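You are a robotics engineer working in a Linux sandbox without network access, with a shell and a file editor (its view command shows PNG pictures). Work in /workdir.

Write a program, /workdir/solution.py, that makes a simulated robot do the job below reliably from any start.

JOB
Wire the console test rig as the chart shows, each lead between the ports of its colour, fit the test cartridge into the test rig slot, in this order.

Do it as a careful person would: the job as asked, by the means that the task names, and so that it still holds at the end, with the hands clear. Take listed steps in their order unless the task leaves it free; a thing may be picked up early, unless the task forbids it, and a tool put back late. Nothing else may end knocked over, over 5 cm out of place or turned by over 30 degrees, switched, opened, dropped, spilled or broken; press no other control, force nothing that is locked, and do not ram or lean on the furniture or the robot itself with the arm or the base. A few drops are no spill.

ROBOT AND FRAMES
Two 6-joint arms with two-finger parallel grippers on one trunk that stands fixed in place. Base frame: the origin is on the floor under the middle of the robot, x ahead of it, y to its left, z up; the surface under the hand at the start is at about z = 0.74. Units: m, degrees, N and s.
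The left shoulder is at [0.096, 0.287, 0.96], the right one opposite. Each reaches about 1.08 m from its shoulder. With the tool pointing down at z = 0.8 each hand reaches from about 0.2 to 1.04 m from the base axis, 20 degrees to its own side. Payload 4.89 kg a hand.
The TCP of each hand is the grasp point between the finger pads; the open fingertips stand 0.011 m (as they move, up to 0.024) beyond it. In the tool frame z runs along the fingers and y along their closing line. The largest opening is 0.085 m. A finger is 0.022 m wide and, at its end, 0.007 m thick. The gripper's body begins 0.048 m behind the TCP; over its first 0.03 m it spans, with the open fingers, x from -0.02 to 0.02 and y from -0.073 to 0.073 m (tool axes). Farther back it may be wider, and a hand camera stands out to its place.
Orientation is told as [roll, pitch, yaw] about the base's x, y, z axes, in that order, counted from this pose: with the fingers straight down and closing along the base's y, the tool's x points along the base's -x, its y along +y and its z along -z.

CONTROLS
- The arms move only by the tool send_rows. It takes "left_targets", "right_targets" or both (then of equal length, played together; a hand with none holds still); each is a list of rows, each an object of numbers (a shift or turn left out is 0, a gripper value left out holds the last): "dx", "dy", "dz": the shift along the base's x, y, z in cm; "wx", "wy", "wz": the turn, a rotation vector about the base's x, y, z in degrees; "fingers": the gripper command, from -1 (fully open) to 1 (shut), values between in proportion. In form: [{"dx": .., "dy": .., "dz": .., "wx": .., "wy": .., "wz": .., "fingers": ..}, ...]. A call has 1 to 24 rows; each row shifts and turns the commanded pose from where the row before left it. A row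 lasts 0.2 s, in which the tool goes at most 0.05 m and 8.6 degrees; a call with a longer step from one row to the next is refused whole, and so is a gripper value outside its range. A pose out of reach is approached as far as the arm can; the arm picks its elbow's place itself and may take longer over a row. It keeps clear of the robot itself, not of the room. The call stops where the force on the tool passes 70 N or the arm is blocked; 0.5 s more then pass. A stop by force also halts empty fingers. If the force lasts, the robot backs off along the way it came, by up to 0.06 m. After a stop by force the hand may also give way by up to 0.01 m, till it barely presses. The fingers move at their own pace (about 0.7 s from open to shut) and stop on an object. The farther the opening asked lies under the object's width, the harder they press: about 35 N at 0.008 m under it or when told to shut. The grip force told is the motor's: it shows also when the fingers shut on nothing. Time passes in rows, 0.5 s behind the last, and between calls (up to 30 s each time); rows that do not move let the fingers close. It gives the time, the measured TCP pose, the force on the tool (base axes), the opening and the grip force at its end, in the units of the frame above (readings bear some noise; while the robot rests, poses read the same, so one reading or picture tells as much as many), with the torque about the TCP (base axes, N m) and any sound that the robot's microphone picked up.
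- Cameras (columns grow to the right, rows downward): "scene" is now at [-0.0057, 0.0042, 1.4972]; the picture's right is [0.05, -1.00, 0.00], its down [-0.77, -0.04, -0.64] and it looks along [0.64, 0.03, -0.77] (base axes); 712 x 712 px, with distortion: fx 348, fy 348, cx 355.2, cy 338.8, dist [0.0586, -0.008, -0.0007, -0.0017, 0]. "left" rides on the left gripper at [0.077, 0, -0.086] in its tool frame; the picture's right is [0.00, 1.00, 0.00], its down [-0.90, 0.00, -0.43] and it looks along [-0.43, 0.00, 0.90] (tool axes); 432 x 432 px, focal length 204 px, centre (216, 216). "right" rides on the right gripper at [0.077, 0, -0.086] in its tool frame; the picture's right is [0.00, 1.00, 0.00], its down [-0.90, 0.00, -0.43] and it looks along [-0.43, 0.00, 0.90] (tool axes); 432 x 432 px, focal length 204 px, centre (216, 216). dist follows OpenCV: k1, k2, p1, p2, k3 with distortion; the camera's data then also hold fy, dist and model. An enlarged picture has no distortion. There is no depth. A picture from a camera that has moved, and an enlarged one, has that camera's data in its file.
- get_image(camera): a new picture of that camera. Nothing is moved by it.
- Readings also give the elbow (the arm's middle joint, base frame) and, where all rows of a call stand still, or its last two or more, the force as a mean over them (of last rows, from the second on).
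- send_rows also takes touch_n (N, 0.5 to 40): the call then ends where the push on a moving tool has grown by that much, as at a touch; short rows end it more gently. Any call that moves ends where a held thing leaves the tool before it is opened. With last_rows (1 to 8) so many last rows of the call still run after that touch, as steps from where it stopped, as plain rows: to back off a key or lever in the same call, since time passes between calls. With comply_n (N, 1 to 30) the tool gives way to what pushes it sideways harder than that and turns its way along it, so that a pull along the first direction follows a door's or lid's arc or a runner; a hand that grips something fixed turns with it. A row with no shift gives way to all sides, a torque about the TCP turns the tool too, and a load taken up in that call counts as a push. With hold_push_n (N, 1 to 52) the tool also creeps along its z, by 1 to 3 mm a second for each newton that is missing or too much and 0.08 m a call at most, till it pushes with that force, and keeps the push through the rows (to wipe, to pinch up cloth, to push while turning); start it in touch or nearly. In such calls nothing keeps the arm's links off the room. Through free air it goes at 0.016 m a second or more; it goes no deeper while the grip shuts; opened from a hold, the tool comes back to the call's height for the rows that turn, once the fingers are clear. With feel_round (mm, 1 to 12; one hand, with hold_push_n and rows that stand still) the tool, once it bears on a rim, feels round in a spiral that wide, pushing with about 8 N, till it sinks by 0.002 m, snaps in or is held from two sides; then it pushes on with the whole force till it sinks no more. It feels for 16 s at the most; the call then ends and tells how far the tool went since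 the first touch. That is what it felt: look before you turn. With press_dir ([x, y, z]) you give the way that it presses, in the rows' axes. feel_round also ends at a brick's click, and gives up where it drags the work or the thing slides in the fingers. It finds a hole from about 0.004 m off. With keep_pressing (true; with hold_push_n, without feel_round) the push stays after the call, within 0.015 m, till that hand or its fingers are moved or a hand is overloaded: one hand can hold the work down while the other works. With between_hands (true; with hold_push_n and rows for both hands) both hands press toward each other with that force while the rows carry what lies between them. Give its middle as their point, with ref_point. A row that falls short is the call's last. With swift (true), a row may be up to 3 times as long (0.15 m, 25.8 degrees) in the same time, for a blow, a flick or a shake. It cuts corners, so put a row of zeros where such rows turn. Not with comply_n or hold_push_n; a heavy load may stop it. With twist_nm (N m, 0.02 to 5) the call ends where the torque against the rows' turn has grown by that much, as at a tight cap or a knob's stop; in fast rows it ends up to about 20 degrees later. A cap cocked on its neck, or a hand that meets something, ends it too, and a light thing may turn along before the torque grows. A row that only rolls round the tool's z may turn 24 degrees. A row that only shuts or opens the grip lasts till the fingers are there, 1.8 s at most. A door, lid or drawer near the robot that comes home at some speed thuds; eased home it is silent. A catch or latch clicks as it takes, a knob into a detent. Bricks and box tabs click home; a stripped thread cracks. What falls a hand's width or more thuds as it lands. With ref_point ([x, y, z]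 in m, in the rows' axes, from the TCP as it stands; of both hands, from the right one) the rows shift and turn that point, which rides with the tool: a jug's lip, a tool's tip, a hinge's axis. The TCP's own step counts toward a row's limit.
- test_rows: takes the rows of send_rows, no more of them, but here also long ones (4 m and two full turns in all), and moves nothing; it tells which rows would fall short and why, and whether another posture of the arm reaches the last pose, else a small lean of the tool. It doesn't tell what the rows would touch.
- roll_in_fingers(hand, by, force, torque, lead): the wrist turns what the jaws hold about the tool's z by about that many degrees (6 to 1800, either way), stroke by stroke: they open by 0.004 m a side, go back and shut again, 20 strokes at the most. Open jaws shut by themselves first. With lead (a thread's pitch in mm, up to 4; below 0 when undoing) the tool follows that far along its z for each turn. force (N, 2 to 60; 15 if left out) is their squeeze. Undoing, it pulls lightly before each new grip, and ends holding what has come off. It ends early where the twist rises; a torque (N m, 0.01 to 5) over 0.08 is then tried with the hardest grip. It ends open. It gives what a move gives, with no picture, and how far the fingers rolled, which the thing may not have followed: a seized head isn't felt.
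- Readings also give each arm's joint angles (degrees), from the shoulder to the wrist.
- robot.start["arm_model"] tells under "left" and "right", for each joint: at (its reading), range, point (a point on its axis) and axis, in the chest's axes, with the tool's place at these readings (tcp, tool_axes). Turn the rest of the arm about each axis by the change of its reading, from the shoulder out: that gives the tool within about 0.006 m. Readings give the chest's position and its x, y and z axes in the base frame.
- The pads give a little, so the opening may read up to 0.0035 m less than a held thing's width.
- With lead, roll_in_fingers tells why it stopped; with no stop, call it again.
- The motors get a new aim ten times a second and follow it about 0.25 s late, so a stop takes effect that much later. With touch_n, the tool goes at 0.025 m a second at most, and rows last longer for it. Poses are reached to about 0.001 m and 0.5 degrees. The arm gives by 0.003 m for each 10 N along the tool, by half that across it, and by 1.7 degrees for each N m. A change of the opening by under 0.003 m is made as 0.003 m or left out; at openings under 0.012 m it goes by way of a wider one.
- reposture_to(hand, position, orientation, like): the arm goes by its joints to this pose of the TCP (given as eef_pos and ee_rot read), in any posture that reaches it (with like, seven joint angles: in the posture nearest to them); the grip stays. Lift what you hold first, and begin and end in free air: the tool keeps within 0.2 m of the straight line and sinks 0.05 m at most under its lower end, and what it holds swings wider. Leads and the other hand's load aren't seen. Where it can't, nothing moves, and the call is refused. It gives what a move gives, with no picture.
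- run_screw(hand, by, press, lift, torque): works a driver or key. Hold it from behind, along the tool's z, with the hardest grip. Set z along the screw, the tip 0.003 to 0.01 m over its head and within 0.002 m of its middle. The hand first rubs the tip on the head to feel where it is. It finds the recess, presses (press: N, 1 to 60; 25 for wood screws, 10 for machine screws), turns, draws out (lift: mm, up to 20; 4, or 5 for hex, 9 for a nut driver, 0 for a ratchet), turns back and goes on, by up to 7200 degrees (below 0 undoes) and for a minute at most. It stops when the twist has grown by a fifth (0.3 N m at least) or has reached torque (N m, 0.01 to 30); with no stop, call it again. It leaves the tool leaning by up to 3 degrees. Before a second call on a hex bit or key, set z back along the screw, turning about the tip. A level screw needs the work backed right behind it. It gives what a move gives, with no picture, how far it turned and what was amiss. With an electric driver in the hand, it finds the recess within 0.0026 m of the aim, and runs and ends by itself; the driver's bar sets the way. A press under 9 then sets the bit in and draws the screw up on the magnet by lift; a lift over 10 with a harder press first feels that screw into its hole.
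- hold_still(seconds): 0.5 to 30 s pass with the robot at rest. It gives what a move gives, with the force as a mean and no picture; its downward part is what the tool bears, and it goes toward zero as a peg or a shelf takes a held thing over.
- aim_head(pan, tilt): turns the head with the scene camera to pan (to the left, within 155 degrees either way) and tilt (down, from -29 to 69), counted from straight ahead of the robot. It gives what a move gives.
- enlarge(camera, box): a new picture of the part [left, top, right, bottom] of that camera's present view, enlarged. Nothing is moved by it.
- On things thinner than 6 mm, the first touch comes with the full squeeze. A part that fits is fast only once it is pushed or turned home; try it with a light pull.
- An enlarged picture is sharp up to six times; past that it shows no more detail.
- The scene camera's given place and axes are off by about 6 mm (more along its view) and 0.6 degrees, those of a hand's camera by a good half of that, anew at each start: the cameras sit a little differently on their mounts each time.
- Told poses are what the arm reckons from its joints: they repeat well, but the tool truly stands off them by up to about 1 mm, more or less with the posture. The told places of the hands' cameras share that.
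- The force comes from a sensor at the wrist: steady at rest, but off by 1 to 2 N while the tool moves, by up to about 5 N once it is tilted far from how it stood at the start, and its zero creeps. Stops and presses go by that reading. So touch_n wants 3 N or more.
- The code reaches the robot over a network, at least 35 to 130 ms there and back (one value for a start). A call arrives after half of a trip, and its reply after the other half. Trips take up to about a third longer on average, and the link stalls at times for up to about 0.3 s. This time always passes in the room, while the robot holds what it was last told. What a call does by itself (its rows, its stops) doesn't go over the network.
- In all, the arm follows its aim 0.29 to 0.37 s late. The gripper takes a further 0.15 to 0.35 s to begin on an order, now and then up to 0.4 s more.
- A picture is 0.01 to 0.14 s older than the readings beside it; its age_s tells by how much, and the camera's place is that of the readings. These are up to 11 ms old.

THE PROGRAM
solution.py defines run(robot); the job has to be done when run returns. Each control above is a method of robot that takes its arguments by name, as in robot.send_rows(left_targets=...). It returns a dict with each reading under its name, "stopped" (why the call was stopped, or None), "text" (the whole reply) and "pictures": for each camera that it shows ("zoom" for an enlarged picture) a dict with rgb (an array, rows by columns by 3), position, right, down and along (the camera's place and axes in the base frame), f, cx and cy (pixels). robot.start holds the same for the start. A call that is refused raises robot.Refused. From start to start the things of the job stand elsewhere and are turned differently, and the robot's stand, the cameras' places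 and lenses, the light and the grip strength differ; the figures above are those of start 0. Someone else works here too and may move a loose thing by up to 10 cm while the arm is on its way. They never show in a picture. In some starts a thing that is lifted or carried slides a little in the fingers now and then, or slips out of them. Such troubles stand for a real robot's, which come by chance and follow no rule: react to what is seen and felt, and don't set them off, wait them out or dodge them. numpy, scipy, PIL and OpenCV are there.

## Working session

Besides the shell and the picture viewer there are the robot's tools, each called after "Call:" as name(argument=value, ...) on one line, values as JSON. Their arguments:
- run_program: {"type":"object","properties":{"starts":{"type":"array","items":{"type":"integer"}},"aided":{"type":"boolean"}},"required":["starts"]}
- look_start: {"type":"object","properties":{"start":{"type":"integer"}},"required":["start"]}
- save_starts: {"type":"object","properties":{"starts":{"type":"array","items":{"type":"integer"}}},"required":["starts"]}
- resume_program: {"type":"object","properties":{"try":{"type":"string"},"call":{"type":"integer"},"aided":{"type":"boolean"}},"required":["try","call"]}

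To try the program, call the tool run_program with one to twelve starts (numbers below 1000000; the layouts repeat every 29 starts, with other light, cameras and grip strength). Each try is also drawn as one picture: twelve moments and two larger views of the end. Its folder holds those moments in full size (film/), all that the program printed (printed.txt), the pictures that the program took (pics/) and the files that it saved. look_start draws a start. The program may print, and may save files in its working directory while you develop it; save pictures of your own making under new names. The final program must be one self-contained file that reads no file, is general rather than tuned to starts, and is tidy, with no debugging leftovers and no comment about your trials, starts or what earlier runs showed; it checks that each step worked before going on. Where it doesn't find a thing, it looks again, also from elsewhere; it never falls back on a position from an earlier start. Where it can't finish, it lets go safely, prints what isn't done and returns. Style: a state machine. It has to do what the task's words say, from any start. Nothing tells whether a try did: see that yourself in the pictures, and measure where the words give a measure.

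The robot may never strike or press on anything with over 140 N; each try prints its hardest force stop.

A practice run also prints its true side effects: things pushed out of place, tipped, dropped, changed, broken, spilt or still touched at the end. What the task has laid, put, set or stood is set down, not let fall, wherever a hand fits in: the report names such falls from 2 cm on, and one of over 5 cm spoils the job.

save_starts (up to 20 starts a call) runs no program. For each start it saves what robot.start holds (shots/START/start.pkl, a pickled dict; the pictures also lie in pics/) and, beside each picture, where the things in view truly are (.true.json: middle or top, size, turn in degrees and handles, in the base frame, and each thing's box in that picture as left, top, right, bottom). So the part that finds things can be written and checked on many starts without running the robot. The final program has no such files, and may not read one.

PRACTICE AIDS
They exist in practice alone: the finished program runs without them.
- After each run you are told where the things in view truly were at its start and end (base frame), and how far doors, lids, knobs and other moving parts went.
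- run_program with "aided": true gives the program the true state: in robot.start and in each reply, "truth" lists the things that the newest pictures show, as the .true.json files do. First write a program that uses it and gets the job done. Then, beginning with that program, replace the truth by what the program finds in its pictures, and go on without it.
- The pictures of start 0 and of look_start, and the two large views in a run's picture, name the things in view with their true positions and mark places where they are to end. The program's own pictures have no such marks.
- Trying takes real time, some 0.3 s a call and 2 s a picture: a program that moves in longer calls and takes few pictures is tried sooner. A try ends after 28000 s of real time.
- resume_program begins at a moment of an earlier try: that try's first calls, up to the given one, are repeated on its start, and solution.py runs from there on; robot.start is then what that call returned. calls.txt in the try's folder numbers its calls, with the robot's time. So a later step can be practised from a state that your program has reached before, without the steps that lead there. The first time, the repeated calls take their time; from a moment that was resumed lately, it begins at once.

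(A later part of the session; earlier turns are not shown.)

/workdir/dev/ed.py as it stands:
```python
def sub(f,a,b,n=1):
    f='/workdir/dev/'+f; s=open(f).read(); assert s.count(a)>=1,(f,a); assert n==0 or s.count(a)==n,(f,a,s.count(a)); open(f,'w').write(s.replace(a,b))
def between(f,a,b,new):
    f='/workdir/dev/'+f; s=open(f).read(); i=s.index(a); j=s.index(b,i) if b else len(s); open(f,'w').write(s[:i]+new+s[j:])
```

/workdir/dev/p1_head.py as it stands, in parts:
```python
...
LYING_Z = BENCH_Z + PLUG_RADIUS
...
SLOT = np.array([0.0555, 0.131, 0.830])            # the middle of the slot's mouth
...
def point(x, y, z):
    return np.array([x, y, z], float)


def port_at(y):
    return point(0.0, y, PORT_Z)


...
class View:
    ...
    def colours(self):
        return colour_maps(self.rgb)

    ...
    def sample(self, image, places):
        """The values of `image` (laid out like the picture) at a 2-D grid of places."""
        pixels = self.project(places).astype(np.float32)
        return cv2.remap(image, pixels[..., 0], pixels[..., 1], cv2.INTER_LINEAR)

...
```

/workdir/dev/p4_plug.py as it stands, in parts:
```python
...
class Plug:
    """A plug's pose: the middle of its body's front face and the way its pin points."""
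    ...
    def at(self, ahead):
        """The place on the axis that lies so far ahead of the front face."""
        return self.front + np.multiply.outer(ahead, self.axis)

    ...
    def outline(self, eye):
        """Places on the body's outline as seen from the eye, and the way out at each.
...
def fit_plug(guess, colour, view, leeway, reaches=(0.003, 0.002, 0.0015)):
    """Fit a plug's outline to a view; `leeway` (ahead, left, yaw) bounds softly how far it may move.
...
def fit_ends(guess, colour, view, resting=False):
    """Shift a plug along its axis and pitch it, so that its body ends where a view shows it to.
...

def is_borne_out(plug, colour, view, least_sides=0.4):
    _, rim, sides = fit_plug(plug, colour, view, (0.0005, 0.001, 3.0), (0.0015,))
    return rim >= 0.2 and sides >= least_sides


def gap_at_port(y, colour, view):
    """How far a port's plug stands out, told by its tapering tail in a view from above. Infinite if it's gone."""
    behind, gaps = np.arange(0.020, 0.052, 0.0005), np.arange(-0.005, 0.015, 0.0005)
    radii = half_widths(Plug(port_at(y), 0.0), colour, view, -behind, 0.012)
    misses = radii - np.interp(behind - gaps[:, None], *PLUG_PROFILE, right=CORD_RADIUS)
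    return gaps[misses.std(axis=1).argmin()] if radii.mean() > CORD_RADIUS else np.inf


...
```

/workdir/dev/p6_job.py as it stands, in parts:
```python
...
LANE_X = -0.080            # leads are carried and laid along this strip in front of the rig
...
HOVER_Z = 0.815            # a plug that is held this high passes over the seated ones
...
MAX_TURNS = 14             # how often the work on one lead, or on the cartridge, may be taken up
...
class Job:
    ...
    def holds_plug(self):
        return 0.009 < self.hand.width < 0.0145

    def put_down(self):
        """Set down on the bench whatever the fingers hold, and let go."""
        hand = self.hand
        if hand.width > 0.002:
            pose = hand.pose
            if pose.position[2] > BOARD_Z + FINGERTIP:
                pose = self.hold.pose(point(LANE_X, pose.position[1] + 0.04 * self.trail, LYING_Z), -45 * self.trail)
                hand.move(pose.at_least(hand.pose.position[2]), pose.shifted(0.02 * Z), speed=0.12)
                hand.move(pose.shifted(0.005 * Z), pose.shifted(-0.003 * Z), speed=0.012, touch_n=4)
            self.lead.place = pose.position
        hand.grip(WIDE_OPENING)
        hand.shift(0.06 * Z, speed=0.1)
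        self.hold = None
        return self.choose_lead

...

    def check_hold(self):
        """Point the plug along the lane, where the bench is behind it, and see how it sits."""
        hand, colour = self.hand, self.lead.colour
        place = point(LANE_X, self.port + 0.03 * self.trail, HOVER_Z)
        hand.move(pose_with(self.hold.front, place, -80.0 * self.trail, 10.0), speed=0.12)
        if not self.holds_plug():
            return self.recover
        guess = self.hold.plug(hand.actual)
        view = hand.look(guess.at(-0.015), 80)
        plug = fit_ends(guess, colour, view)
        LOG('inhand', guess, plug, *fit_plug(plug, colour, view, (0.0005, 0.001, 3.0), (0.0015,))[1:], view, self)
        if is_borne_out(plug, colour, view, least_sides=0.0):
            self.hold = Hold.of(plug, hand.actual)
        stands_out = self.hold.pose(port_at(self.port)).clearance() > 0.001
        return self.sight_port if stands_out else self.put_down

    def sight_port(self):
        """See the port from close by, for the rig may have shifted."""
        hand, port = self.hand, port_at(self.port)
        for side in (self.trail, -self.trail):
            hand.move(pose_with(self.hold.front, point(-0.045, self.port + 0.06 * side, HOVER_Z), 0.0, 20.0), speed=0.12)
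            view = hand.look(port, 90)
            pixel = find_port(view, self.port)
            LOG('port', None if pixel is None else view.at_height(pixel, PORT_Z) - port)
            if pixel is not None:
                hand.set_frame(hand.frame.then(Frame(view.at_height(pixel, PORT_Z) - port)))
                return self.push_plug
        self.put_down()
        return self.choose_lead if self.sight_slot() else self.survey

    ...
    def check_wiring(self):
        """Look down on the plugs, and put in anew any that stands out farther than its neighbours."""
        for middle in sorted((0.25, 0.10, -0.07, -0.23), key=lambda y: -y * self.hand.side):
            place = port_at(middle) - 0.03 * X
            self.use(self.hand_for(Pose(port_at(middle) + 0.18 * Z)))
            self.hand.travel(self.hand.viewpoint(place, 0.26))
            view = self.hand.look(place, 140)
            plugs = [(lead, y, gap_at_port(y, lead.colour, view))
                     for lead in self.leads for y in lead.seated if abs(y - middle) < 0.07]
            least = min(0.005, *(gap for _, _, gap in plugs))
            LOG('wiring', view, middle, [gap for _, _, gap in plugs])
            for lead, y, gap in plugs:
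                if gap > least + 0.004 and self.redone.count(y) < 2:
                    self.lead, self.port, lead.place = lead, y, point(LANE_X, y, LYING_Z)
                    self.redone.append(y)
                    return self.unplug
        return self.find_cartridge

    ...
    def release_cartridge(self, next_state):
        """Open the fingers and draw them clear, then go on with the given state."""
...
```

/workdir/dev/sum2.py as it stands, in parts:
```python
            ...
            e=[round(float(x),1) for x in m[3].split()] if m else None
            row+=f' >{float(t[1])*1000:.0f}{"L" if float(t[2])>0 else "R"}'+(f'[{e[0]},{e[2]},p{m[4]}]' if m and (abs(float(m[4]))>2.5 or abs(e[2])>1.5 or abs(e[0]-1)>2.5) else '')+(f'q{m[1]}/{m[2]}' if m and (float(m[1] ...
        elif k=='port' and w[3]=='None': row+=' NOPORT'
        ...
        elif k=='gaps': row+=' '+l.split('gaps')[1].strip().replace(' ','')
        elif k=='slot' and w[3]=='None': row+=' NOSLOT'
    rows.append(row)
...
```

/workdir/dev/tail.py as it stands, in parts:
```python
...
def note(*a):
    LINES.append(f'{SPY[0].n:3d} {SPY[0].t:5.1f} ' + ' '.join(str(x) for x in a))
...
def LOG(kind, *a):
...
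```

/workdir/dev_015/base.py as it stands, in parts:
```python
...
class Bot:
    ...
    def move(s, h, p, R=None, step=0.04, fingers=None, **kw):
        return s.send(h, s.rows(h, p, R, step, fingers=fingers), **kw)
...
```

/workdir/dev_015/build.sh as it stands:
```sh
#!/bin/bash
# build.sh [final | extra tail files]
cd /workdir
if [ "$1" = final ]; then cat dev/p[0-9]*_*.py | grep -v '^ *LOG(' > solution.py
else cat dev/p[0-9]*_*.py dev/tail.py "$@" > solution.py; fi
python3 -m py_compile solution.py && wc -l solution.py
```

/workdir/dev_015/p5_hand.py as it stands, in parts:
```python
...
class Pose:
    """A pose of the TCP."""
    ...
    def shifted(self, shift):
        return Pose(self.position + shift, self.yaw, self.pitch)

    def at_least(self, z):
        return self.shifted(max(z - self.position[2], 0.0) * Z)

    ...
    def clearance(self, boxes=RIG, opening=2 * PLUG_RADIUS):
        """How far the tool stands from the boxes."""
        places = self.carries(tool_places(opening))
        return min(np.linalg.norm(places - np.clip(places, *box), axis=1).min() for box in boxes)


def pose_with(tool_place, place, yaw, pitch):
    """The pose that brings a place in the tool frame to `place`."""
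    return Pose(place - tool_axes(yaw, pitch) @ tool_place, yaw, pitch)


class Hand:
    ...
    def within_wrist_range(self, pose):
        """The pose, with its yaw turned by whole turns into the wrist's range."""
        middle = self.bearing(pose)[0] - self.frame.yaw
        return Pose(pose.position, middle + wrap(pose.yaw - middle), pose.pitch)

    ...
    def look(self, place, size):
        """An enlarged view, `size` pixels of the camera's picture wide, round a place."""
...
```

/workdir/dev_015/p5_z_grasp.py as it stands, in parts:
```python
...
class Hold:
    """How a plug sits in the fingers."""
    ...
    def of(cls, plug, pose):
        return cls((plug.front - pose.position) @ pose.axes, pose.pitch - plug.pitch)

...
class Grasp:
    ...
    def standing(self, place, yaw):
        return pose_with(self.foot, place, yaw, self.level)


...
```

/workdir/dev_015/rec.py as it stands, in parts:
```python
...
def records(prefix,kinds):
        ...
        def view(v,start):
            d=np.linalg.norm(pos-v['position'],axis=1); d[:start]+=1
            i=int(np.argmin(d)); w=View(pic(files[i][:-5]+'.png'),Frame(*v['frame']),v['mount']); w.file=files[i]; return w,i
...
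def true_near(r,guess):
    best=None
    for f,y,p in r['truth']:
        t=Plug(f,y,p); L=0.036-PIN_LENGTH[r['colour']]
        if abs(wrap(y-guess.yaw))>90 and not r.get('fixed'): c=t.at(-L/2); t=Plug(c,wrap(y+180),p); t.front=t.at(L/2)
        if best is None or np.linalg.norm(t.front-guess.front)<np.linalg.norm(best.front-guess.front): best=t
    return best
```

View /workdir/tmp/a.png

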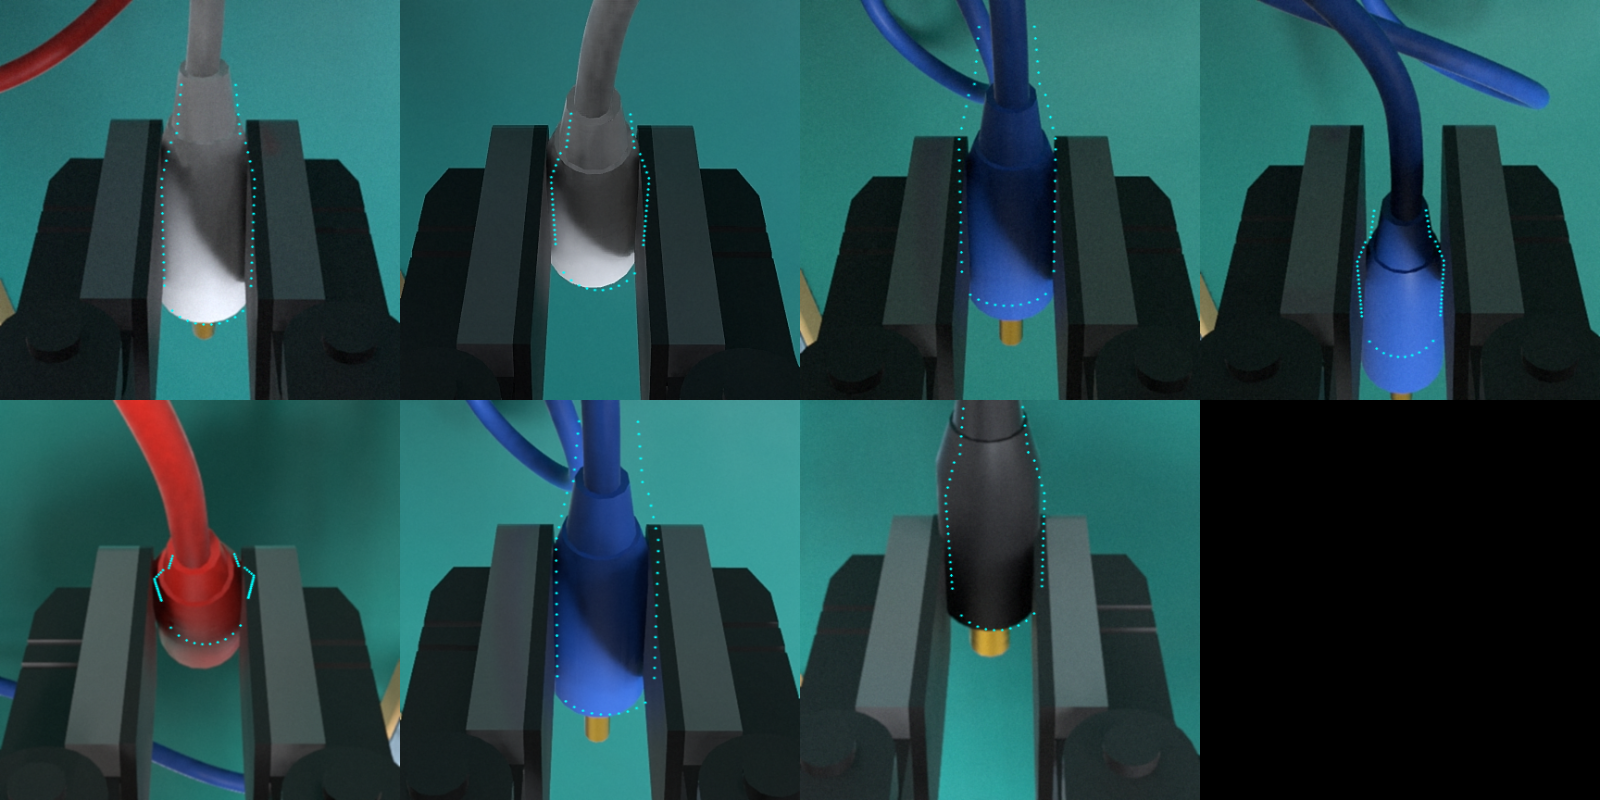

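```bash
cd /workdir; sed -n '/^ 56 /,/^12[0-9] /p' runs/017_start28/log.txt | grep -v settle | cut -c1-220 | head -60; echo; sed -n '/^13[6-9] /,/^15[0-9] /p' runs/017_start9/log.txt | cut -c1-220|head -20; grep -h -B8 'pushed' runs/017_start{1,5,6,8,21}/log.txt | grep -E 'inhand|port |pushed|settle' | head -0; for s in 1 5 6 8 21; do awk '$1<100' runs/017_start$s/log.txt | grep -E 'inhand|pushed| port ' | cut -c1-200; echo; done
```

```text
 56 100.8 == choose_lead blue right
 56 100.8 == find_plug blue right
 58 103.5 found ['(-0.127,-0.004,0.7460 y96 p0.0 s1.04) room 0/24'] None
 58 103.5 == take_plug blue right
 60 108.0 close (-0.128,-0.004,0.7461 y96 p0.2 s1.04) 1 1 err[ 0.9 -0.8  0.4] dyaw -0.3 dpitch 0.2 (true 0)
 64 114.5 gripped err[ 0.9 -0.8  0.4] dyaw -0.3 dpitch 0.2 (true 0) footing [ 0. 24.] off [0.6 0.  0.9] w 0.012 hold [-15.3   0.   25.7] 14.8
 64 114.5 == raise_plug blue right
 65 116.1 == check_hold blue right
 67 118.6 inhand moved [-7.8  0.   6.2] p 20.0 (15.0) 0.4 0.71 err[-7.5 -0.8  6.5] dyaw 0.6 dpitch 20.0 (true -5) w 0.012 port -0.1707 -1.0
 67 118.6 == put_down blue right
 71 125.9 == choose_lead blue right
 71 125.9 == find_plug blue right
 73 128.8 found ['(-0.130,-0.245,0.7460 y85 p0.0 s0.94) room 32/13'] None
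 73 128.8 == take_plug blue right
 75 133.0 close (-0.130,-0.246,0.7460 y86 p-3.1 s0.94) 1 1 err[ 1.1 -1.3  0.3] dyaw -4.7 dpitch 1.9 (true -5)
 82 144.0 gripped err[ 1.1 -1.3  0.3] dyaw -4.7 dpitch 1.9 (true -5) footing [32. 13.] off [-0.5 -0.1  0.7] w 0.0116 hold [-15.1   0.   26.3] 18.4
 82 144.0 == raise_plug blue right
 83 145.5 == check_hold blue right
 85 146.8 inhand moved [16.5  0.  -4.6] p -7.7 (-16.0) 0.0 0.67 err[-0.7 -1.2 -4.7] dyaw -4.6 dpitch -9.0 (true -7) w 0.0112 port -0.1707 -1.0
 85 146.8 == sight_port blue right
 87 149.9 port [-0.8 -0.   0. ]
 87 149.9 == push_plug blue right
 90 154.2 == recover blue right
 91 155.8 == choose_lead blue right
 91 155.8 == find_plug blue right
 93 157.5 found ['(-0.034,-0.191,0.7460 y-0 p0.0 s0.97) room 0/0'] None
 93 157.5 == unplug blue right
 97 165.9 heard pop
 97 165.9 == lay_lead blue right
100 177.3 == check_hold blue right
102 180.2 inhand moved [-0.9  0.  -0. ] p -0.3 (-5.2) 0.8 0.1 err[-0.6  0.5 -0. ] dyaw -0.6 dpitch -2.2 (true -3) w 0.0124 port -0.2839 1
102 180.2 == sight_port blue right
104 183.2 port [0.3 0.  0. ]
104 183.2 == push_plug blue right
108 191.0 pushed  [-4.9 -0.5 -0.7] [ 0.3 -0.2 -0.3]
110 193.8 == check_hold blue right
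112 196.7 inhand moved [0.7 0.  0.2] p 1.0 (-4.4) 1.0 0.31 err[-0.2  0.4  0.7] dyaw -0.4 dpitch -0.4 (true -4) w 0.0124 port -0.2839 1
112 196.7 == sight_port blue right
114 199.8 port [-0.1  0.3  0. ]
114 199.8 == push_plug blue right
118 213.3 heard snap
118 213.3 STOP stopped in row 5 (right hand): it sank and bears again, or is held from two sides; the commanded pose is now the measured one
118 213.3 pushed  snap [ 1.  -1.  -0.8] [-1.2 -1.   0.8]
119 214.7 == release_plug blue right
121 217.6 == choose_lead blue right

136 246.4 == choose_lead black left
136 246.4 == find_plug black left
138 249.2 found ['(-0.108,0.475,0.7460 y88 p0.0 s1.03) room 40/24'] None
138 249.2 == take_plug black left
140 253.8 close (-0.109,0.479,0.7472 y88 p3.5 s1.03) 1 1 err[ 4.8 -2.5 -5. ] dyaw -3.8 dpitch 10.5 (true -7)
142 256.4 settle [ 0.1 -0.9  0.1] [-0.1  0.   0.1]
147 266.5 gripped err[ 4.8 -2.5 -5. ] dyaw -3.8 dpitch 10.5 (true -7) footing [40. 24.] off [-0.2 -0.7  0.5] w 0.012 hold [-16.6   0.   21.4] 4.9
147 266.5 == raise_plug black left
148 268.1 == check_hold black left
150 270.7 inhand moved [-12.8  -0.   -4.9] p -13.5 (-8.4) 0.8 0.4 err[ 3.6 -0.4 -3.6] dyaw 1.9 dpitch -10.4 (true 2) w 0.012 port 0.2985 -1.0
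 47  79.9 inhand moved [-1.5  0.   0.6] p 1.7 (-4.4) 1.0 0.94 err[-0.3  0.4  1. ] dyaw 0.0 dpitch 0.6 (true -5) w 0.0124 port -0.2839 1
 49  83.1 port [-0.4  0.1  0. ]
 53  91.1 pushed  [-2.7 -0.6 -0.5] [ 5.5 -0.4 -2.6]
 57  97.2 inhand moved [0.5 0.  0.2] p 0.9 (-3.5) 1.0 0.94 err[-0.1  0.8  0.1] dyaw -0.3 dpitch 0.5 (true -4) w 0.0124 port -0.2839 1
 59 100.3 port [-0.2  0.1  0. ]
 63 109.8 pushed  snap [ 0.2 -0.4 -0.8] [-1.5 -0.6 -0.7]
 77 131.7 inhand moved [ 0.7 -0.  -0.2] p -0.4 (-5.7) 1.0 0.67 err[ 2.2  0.3 -0.2] dyaw 2.3 dpitch -1.7 (true -4) w 0.012 port -0.1707 -1.0
 79 134.8 port [0.8 0.1 0. ]
 83 143.0 pushed  [-3.2 -0.5 -1.1] [ 0.2 -2.9  0.9]
 87 149.0 inhand moved [0.1 0.  0.2] p 0.8 (-5.0) 1.0 0.67 err[ 2.1 -0.4 -0.6] dyaw 2.4 dpitch -1.0 (true -4) w 0.012 port -0.1707 -1.0
 89 152.2 port [-0.2  0.2  0. ]
 93 161.9 pushed  snap [ 1.9 -0.8 -1.4] [-1.4  0.8 -0.3]

 47  79.2 inhand moved [ 1.4  0.  -0.1] p 0.2 (-4.8) 1.0 0.9 err[ 1.9  0.  -0.3] dyaw -0.4 dpitch 0.2 (true -5) w 0.0125 port -0.2839 1
 49  82.3 port [ 0.7 -0.2  0. ]
 53  90.6 pushed  [-2.9  0.9 -1. ] [-0.2 -0.1  1.6]
 57  96.5 inhand moved [-0.3 -0.   0.4] p 1.3 (-3.3) 1.0 0.92 err[ 1.5 -0.7  0.1] dyaw -0.4 dpitch 0.7 (true -4) w 0.0125 port -0.2839 1
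 59  99.7 port [-0.2  0.1  0. ]
 63 109.6 pushed  snap [ 1.7  0.6 -1.1] [-1.8  0.1  1. ]
 77 131.4 inhand moved [ 0.6  0.  -0. ] p 0.1 (-5.3) 1.0 0.81 err[-0.6  0.6 -0.3] dyaw 1.0 dpitch -0.3 (true -5) w 0.0122 port -0.1707 -1.0
 79 134.5 port [0.1 0.4 0. ]
 83 143.2 pushed  snap [-0.9  0.6 -0.6] [-1.9  0.   1.3]

 47  78.1 inhand moved [ 0.6 -0.   0.2] p 0.8 (-4.6) 1.0 0.9 err[ 1.8 -1.6 -0.3] dyaw -0.2 dpitch 0.4 (true -5) w 0.0124 port -0.2839 1
 49  81.1 port [-0.5  0.1  0. ]
 53  89.6 pushed  snap [ 2.2  1.3 -0.3] [0.1 3.5 0. ]
 67 109.9 inhand moved [-0.3 -0.  -0.2] p -0.7 (-6.3) 0.9 0.21 err[ 1.1  1.  -0.2] dyaw -0.5 dpitch -1.3 (true -5) w 0.0124 port -0.1707 -1.0
 69 112.8 port [0.6 0.1 0. ]
 73 120.5 pushed  [-2.   0.7 -1. ] [ 4.4  1.1 -1.9]
 77 126.2 inhand moved [0.1 0.  0. ] p 0.2 (-5.7) 0.9 0.23 err[ 1.2  0.7 -0.1] dyaw -1.1 dpitch -0.7 (true -5) w 0.0124 port -0.1707 -1.0
 79 129.1 port [0.7 0.6 0. ]
 83 139.1 pushed  snap [ 0.6  0.1 -1.5] [-1.7  0.2  0. ]

 47  82.3 inhand moved [ 0.6  0.  -0.1] p -0.2 (-5.6) 1.0 0.98 err[ 0.9 -0.8  0.6] dyaw -2.1 dpitch 0.4 (true -6) w 0.0123 port -0.2839 1
 49  85.3 port [0.5 0.2 0. ]
 53  94.0 pushed  snap [ 1.3 -0.8 -0.2] [-3.3 -3.5  0.3]
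 67 114.2 inhand moved [ 0.3 -0.  -0.1] p -0.4 (-6.2) 0.8 0.35 err[ 2.2 -0.8  0.2] dyaw -2.3 dpitch -1.2 (true -5) w 0.0123 port -0.1707 -1.0
 69 117.3 port [-0.7  0.2  0. ]
 73 125.2 pushed  [-1.8 -1.1 -1.1] [-1.6 -3.2 -0.9]
 77 131.0 inhand moved [0.6 0.  0.2] p 0.8 (-5.9) 1.0 0.58 err[2.3 0.3 0.4] dyaw -2.1 dpitch -0.9 (true -5) w 0.0123 port -0.1707 -1.0
 79 134.0 port [0.3 0.  0. ]
 83 143.8 pushed  snap [ 3.  -0.9 -1.3] [-2.3 -1.2 -0.1]

 47  79.0 inhand moved [-0.3  0.   0.6] p 2.2 (-2.6) 1.0 0.83 err[1.4 0.1 0.7] dyaw -0.8 dpitch 0.4 (true -3) w 0.0121 port -0.2839 1
 49  82.0 port [ 0.8 -0.2  0. ]
 53  90.9 pushed  snap [ 0.7  0.3 -1. ] [-1.7  0.8 -1.2]
 67 111.2 inhand moved [-0.2  0.  -0.1] p -0.6 (-5.8) 1.0 0.5 err[1.5 0.1 1. ] dyaw -1.2 dpitch -0.8 (true -5) w 0.0121 port -0.1707 -1.0
 69 114.3 port [0.5 0.3 0. ]
 73 122.0 pushed  [-6.5  0.1 -1.6] [ 0.   1.2 -2.2]
 77 127.6 inhand moved [-0.1  0.   0.4] p 1.3 (-4.5) 1.0 0.56 err[ 1.4 -0.1  1. ] dyaw 0.1 dpitch -0.5 (true -4) w 0.0121 port -0.1707 -1.0
 79 130.7 port [-0.  0.  0.]
 83 140.4 pushed  snap [-0.6  0.2 -1.6] [-2.6  1.   1. ]
```

```bash
cd /workdir; sed -n '/find_cartridge/,$p' runs/017_start4/log.txt | cut -c1-260; python3 - <<'E'
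import glob,re,numpy as np
for f in sorted(glob.glob('runs/01[57]_start*/log.txt')):
    spots={};col=None;seen=set()
    for l in open(f):
        w=l.split()
        if len(w)<4: continue
        if w[2]=='spot' and w[3] not in spots and 'None' not in l: spots[w[3]]=np.array(l.split('[')[1].split(']')[0].split(),float)[:2]
        if w[2]=='==' and len(w)>5: col=w[4]
        if w[2]=='found' and col not in seen:
            seen.add(col); ps=np.array(re.findall(r'\((\S+?),(\S+?),',l),float)
            if col not in spots: print(f,col,'not spotted'); continue
            d=np.linalg.norm(ps-spots[col],axis=1).min() if len(ps) else 9
            if d>0.012: print(f,col,round(d,3),len(ps))
E
```

```text
274 466.3 == find_cartridge  right
277 473.6 slot (array([-0.0009,  0.0008,  0.    ]), np.float64(-0.0))
283 481.4 cartfit 2 1.0 -0.0009357322457876023 7.428699456475536
283 481.4 cartridge (array([0.0305, 0.3934, 0.7846]), [[0.0, 1.0, 0.02], [-1.0, 0.0, -0.0], [-0.0, -0.02, 1.0]], True) [(array([0.0301, 0.3932, 0.7862]), 0)]
283 481.4 == take_cartridge  left
283 481.4 grasp Grasp(pose=Pose(position=array([0.0305, 0.3934, 0.8186]), yaw=np.float64(-0.013917982302476428), pitch=0.0), width=np.float64(0.012), foot=array([-0.0001,  0.    ,  0.065 ]), level=0, slot_yaw=-90.0)
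286 486.1 settle [-1.7  0.5  1.5] [ 0.   0.3 -0.1]
288 490.3 taken 0.0122 0.0002502128339435527
288 490.3 == push_cartridge  left
289 491.7 STOP stopped in row 5 (left hand): the held thing left the tool; the commanded pose is now the measured one
289 491.7 MOVE left False [-24.8 263.2  -8.6] 90.4 Pose(position=array([0.0555, 0.1302, 0.9152]), yaw=np.float64(-90.0), pitch=0)
291 494.6 == find_cartridge  left
293 497.5 slot (array([-0.0002,  0.    ,  0.    ]), np.float64(-0.0))
299 505.5 cartfit 2 1.0 -0.0009292048191067555 10.381812611798342
299 505.5 cartridge (array([0.0328, 0.3935, 0.7848]), [[0.02, 1.0, 0.03], [-1.0, 0.02, -0.0], [-0.0, -0.03, 1.0]], True) [(array([0.0324, 0.3932, 0.7862]), 0)]
299 505.5 == take_cartridge  left
299 505.5 grasp Grasp(pose=Pose(position=array([0.0328, 0.3935, 0.8188]), yaw=np.float64(-0.9267585430532161), pitch=0.0), width=np.float64(0.012), foot=array([-0.0001,  0.    ,  0.065 ]), level=0, slot_yaw=-90.0)
302 510.2 settle [-0.8  1.6 -0.3] [-0.2  0.1  0.2]
304 514.3 taken 0.0122 -0.00027400209049166513
304 514.3 == push_cartridge  left
307 522.8 settle [ 1.2 -1.3 -0.3] [-0.  -0.2 -0.1]
309 528.7 heard snap
309 528.7 MOVE left True [-0.  -0.3  8.7] 0.5 Pose(position=array([0.0555, 0.1313, 0.8717]), yaw=np.float64(-90.0), pitch=0)
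309 528.7 cpush  snap [-0.     -0.0003 -0.0143] [-1.7  0.9 16.2]
313 534.9 == check_cartridge  left
315 538.3 label 0.97370094
315 538.3 == finish  left
runs/015_start0/log.txt None not spotted
runs/015_start0/log.txt white 0.299 1
runs/015_start0/log.txt yellow 0.088 2
runs/015_start1/log.txt None not spotted
runs/015_start1/log.txt white 0.438 1
runs/015_start10/log.txt None not spotted
runs/015_start10/log.txt white 0.4 1
runs/015_start11/log.txt None not spotted
runs/015_start11/log.txt white 0.342 1
runs/015_start2/log.txt None not spotted
runs/015_start2/log.txt white 0.341 1
runs/015_start3/log.txt None not spotted
runs/015_start3/log.txt white 0.337 1
runs/015_start4/log.txt None not spotted
runs/015_start4/log.txt white 0.307 1
runs/015_start5/log.txt None not spotted
runs/015_start5/log.txt white 0.32 1
runs/015_start6/log.txt None not spotted
runs/015_start6/log.txt white 0.455 1
runs/015_start7/log.txt None not spotted
runs/015_start7/log.txt white 0.362 1
runs/015_start8/log.txt None not spotted
runs/015_start8/log.txt white 0.477 1
runs/015_start8/log.txt blue 0.055 2
runs/015_start9/log.txt None not spotted
runs/017_start0/log.txt None not spotted
runs/017_start0/log.txt blue 0.516 1
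runs/017_start0/log.txt yellow 0.079 2
runs/017_start1/log.txt None not spotted
runs/017_start1/log.txt blue 0.527 1
runs/017_start13/log.txt None not spotted
runs/017_start13/log.txt blue 0.452 1
runs/017_start21/log.txt None not spotted
runs/017_start21/log.txt blue 0.461 1
runs/017_start21/log.txt white 0.061 2
runs/017_start24/log.txt None not spotted
runs/017_start27/log.txt None not spotted
runs/017_start27/log.txt blue 0.583 1
runs/017_start28/log.txt None not spotted
runs/017_start28/log.txt blue 0.573 1
runs/017_start28/log.txt black 0.035 2
runs/017_start4/log.txt None not spotted
runs/017_start4/log.txt blue 0.491 1
runs/017_start5/log.txt None not spotted
runs/017_start5/log.txt blue 0.531 1
runs/017_start5/log.txt white 0.03 1
runs/017_start6/log.txt None not spotted
runs/017_start6/log.txt blue 0.487 1
runs/017_start8/log.txt None not spotted
runs/017_start8/log.txt blue 0.544 1
runs/017_start9/log.txt None not spotted
runs/017_start9/log.txt blue 0.591 1
```

```bash
cd /workdir/dev; cat > t13.py <<'E'
from rec import *
from collections import defaultdict
R=records('017',('inhand','close'))+records('015',('inhand','close')); S=defaultdict(list)
def bare(plug,colour,view):
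    plug,rim,sides=fit_plug(plug,colour,view,(0.0005,0.001,3.0),(0.0015,))
    places,outward=plug.outline(view.position)
    inside=(places-0.0012*outward)[None]
    return (view.sample(view.colours['bench'],inside)>0.5).mean(),rim
for r in R:
    g=Plug(*r['guess']); v=r['view']; c=r['colour']
    if r['kind']=='close': g=fit_plug(g,c,v,(0.003,0.002,4.0))[0]
    p=fit_ends(g,c,v,resting=r['kind']=='close'); t=true_near(r,g)
    if t is None: continue
    b,rim=bare(p,c,v); bad=abs(p.pitch-t.pitch)>6
    S[r['kind'],bad].append(round(b,2))
    if bad or b>0.03:
        q=fit_plug(g,c,v,(0.003,0.001,1.0))[0]
        print(r['run'],r['kind'],c,'dp',round(p.pitch-t.pitch),'bare',round(b,2),rim,'| guess',round(g.pitch-t.pitch),np.round(bare(q,c,v),2))
for k in S: print(k,len(S[k]),np.unique(S[k],return_counts=True))
E
python3 t13.py | uniq; cat x3.py
```

```text
017_start0 close yellow dp 20 bare 0.31 0.0 | guess 0 [0.  0.8]
017_start0 close yellow dp 21 bare 0.19 0.0 | guess 1 [0.  0.8]
017_start1 inhand black dp 0 bare 0.1 0.7 | guess 3 [0.02 0.9 ]
017_start28 inhand blue dp 20 bare 0.14 0.4 | guess 0 [0. 1.]
017_start28 inhand blue dp -9 bare 0.0 0.0 | guess -1 [0.41 0.  ]
017_start28 inhand blue dp 0 bare 0.03 1.0 | guess -1 [0. 1.]
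017_start4 inhand red dp -6 bare 0.0 0.2 | guess -1 [0.  0.2]
017_start6 inhand white dp 0 bare 0.1 0.9 | guess 0 [0. 1.]
017_start9 inhand blue dp 19 bare 0.16 1.0 | guess -1 [0. 1.]
017_start9 close black dp 10 bare 0.0 1.0 | guess 7 [0. 1.]
017_start9 inhand black dp -10 bare 0.0 0.8 | guess 3 [0.21 0.  ]
015_start0 close yellow dp 20 bare 0.33 0.0 | guess 0 [0.  0.8]
015_start0 close yellow dp 20 bare 0.31 0.0 | guess 0 [0.  0.8]
015_start0 close yellow dp 20 bare 0.33 0.0 | guess 0 [0.  0.8]
015_start0 close yellow dp 20 bare 0.31 0.0 | guess 0 [0.  0.8]
015_start11 inhand black dp -1 bare 0.03 0.9 | guess 0 [0.02 0.8 ]
015_start4 inhand black dp 0 bare 0.17 0.5 | guess 2 [0.1 0.4]
015_start5 inhand yellow dp 9 bare 0.0 0.9 | guess 0 [0.03 0.  ]
('close', np.False_) 250 (array([0.]), array([250]))
('inhand', np.False_) 294 (array([0.  , 0.02, 0.03, 0.1 , 0.17]), array([284,   5,   2,   2,   1]))
('close', np.True_) 17 (array([0.  , 0.19, 0.31, 0.33]), array([ 1,  1,  3, 12]))
('inhand', np.True_) 6 (array([0.  , 0.14, 0.16]), array([4, 1, 1]))

def thing(hand, name):
    for t in TRUTH[0] or []:
        if name in t['name']: return hand.frame.to_rig(np.array(t['centre'])), t.get('yaw', 0) - hand.frame.yaw, t.get('tilt')
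class Trial(Job):
    def spot_leads(s): pass
    def calibrate(s):
        both = s.hands; s.hands = both[:1]; r = super().calibrate(); s.hands = both; return r
    def views(s, place, tag, which):
        h = s.hand
        for yaw, pitch in which:
            p = h.viewpoint(place, 0.22, yaw, pitch)
            if not h.reaches(p) or p.clearance() < 0.02: note('skip', yaw); continue
            h.travel(p, opening=MAX_OPENING); v = h.look(place, 150)
            RECORD.append(dict(kind=tag, view=slim(v), truth=thing(h, 'cartridge')))
        note(tag, thing(h, 'cartridge'))
    def choose_lead(s):
        s.use(s.hands[0]); h = s.hand
        rng = np.random.default_rng(int(abs(s.robot.start['left_eef_pos'][0] * 1e4 + s.robot.start['right_eef_pos'][1] * 1e5)))
        C, S = point(0.030, 0.3935, 0.785), point(0.0555, 0.131, 0.830)
        s.views(C, 'held', ((0, 0), (90, 35)))
        c = thing(h, 'cartridge')[0]
        g = Pose(point(c[0], c[1], 0.816 + 0.003))
        h.travel(g.shifted(0.04 * Z), g, speed=0.2, opening=0.04); h.settle(); h.grip(0.0)
        over = Pose(point(S[0], S[1], 0.819 + 0.09), -90)
        up = Pose(g.position + 0.09 * Z, -90)
        ok = h.move(g.shifted(0.09 * Z), speed=0.08) and h.move(up) and h.move(over, speed=0.1)
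        h.look(h.pose.position - 0.01 * Z, 260); r = thing(h, 'cartridge')
        note('CARRY', ok, h.width, 'in hand', r and mm((r[0] - h.actual.position) @ h.actual.axes), r and r[1:])
        if h.width > 0.008:
            at = Pose(point(0.045, rng.uniform(0.14, 0.40), 0.909), -90)
            h.move(at, speed=0.1)
            h.move(at.shifted(-0.05 * Y), speed=0.1, opening=0.02)
        h.move(h.pose.at_least(0.98))
        s.use(None); s.scene_view(point(0.03, 0.27, 0.78), 150); s.use(h)
        r = thing(h, 'cartridge')
        s.views(r[0], 'fallen', ((0, 0), (-90, 35), (0, 35), (90, 35), (150, 30)))
        return None
```

```bash
cd /workdir/dev; python3 - <<'E'
from ed import *
between('p4_plug.py','def is_borne_out','def gap_at_port','''def is_borne_out(plug, colour, view, least_sides=0.4):
    """Whether a view shows a plug's rim and sides where they should be, and no bench between them."""
    plug, rim, sides = fit_plug(plug, colour, view, (0.0005, 0.001, 3.0), (0.0015,))
    places, outward = plug.outline(view.position)
    bare = view.sample(view.colours["bench"], (places - 0.0012 * outward)[None]) > 0.5
    return rim >= 0.2 and sides >= least_sides and bare.mean() < 0.12


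''')
between('p6_job.py','    def check_hold','    def sight_port','''    def check_hold(self):
        """Point the plug along the lane, where the bench is behind it, and see how it sits."""
        hand, colour = self.hand, self.lead.colour
        place = point(LANE_X, self.port + 0.03 * self.trail, HOVER_Z)
        pitch = np.clip(self.hold.level - 15.0, 10.0, 25.0)
        hand.move(pose_with(self.hold.front, place, -80.0 * self.trail, pitch), speed=0.12)
        if not self.holds_plug():
            return self.recover
        guess = self.hold.plug(hand.actual)
        view = hand.look(guess.at(-0.015), 80)
        fits = fit_ends(guess, colour, view), fit_plug(guess, colour, view, (0.003, 0.001, 1.0))[0]
        plug = next((fit for fit in fits if is_borne_out(fit, colour, view, least_sides=0.0)), None)
        LOG('inhand', guess, plug or guess, plug is not None, plug is fits[0], view, self)
        if plug:
            self.hold = Hold.of(plug, hand.actual)
        elif self.lead.turns < MAX_TURNS / 2:
            return self.put_down
        stands_out = self.hold.pose(port_at(self.port)).clearance() > 0.001
        return self.sight_port if stands_out else self.put_down

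''')
sub('p6_job.py','''                pose = self.hold.pose(point(LANE_X, pose.position[1] + 0.04 * self.trail, LYING_Z), -45 * self.trail)
''','''                y = self.lead.seated[0] - 0.2 * self.trail if self.lead.seated else pose.position[1]
                pose = self.hold.pose(point(LANE_X, y, LYING_Z), -60 * self.trail)
''')
sub('p6_job.py','least = min(0.005, *(gap for _, _, gap in plugs))','least = np.clip(min(gap for _, _, gap in plugs), 0.0, 0.005)')
sub('sum2.py',"(f'q{m[1]}/{m[2]}' if m and (float(m[1])<.2) else '')","('' if not m else ' NOFIT' if not float(m[1]) else '' if float(m[2]) else ' RIMFIT')")
sub('sum2.py',"        elif k=='slot' and","        elif k=='DROP': row+=' DROP'+w[3]\n        elif k=='cartridge': row+=' C:'+(w[3] if w[3]=='None' else re.search(r'\\[.*?\\]',l)[0].replace(' ','')+('L' if 'True' in l else '?'))\n        elif k=='grasp' and w[3]=='None': row+=' NOGRASP'\n        elif k=='slot' and")
E
cat > x5.py <<'E'

class Trial(Job):
    drops = 0
    def push_cartridge(s):
        if s.drops >= 2: return super().push_cartridge()
        h = s.hand
        rng = np.random.default_rng(s.drops + int(abs(s.robot.start['left_eef_pos'][0] * 1e4 + s.robot.start['right_eef_pos'][1] * 1e5)))
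        s.drops += 1
        over = h.within_wrist_range(s.grasp.standing(SLOT + 0.02 * Z, s.grasp.slot_yaw))
        lifted = h.pose.shifted(0.02 * Z).at_least(over.position[2])
        path = h.path([lifted, Pose(lifted.position, over.yaw), over], 0.1, 1)
        k = rng.integers(4, len(path) - 3)
        h.move(*path[:k], speed=0.11)
        h.move(*path[k:k + 4], speed=0.11, opening=0.016)
        note('DROP', f'{k}/{len(path)}', h.pose)
        return s.release_cartridge(s.find_cartridge)
E
cd ..; dev/build.sh dev/x5.py
```

```text
1658 solution.py
```

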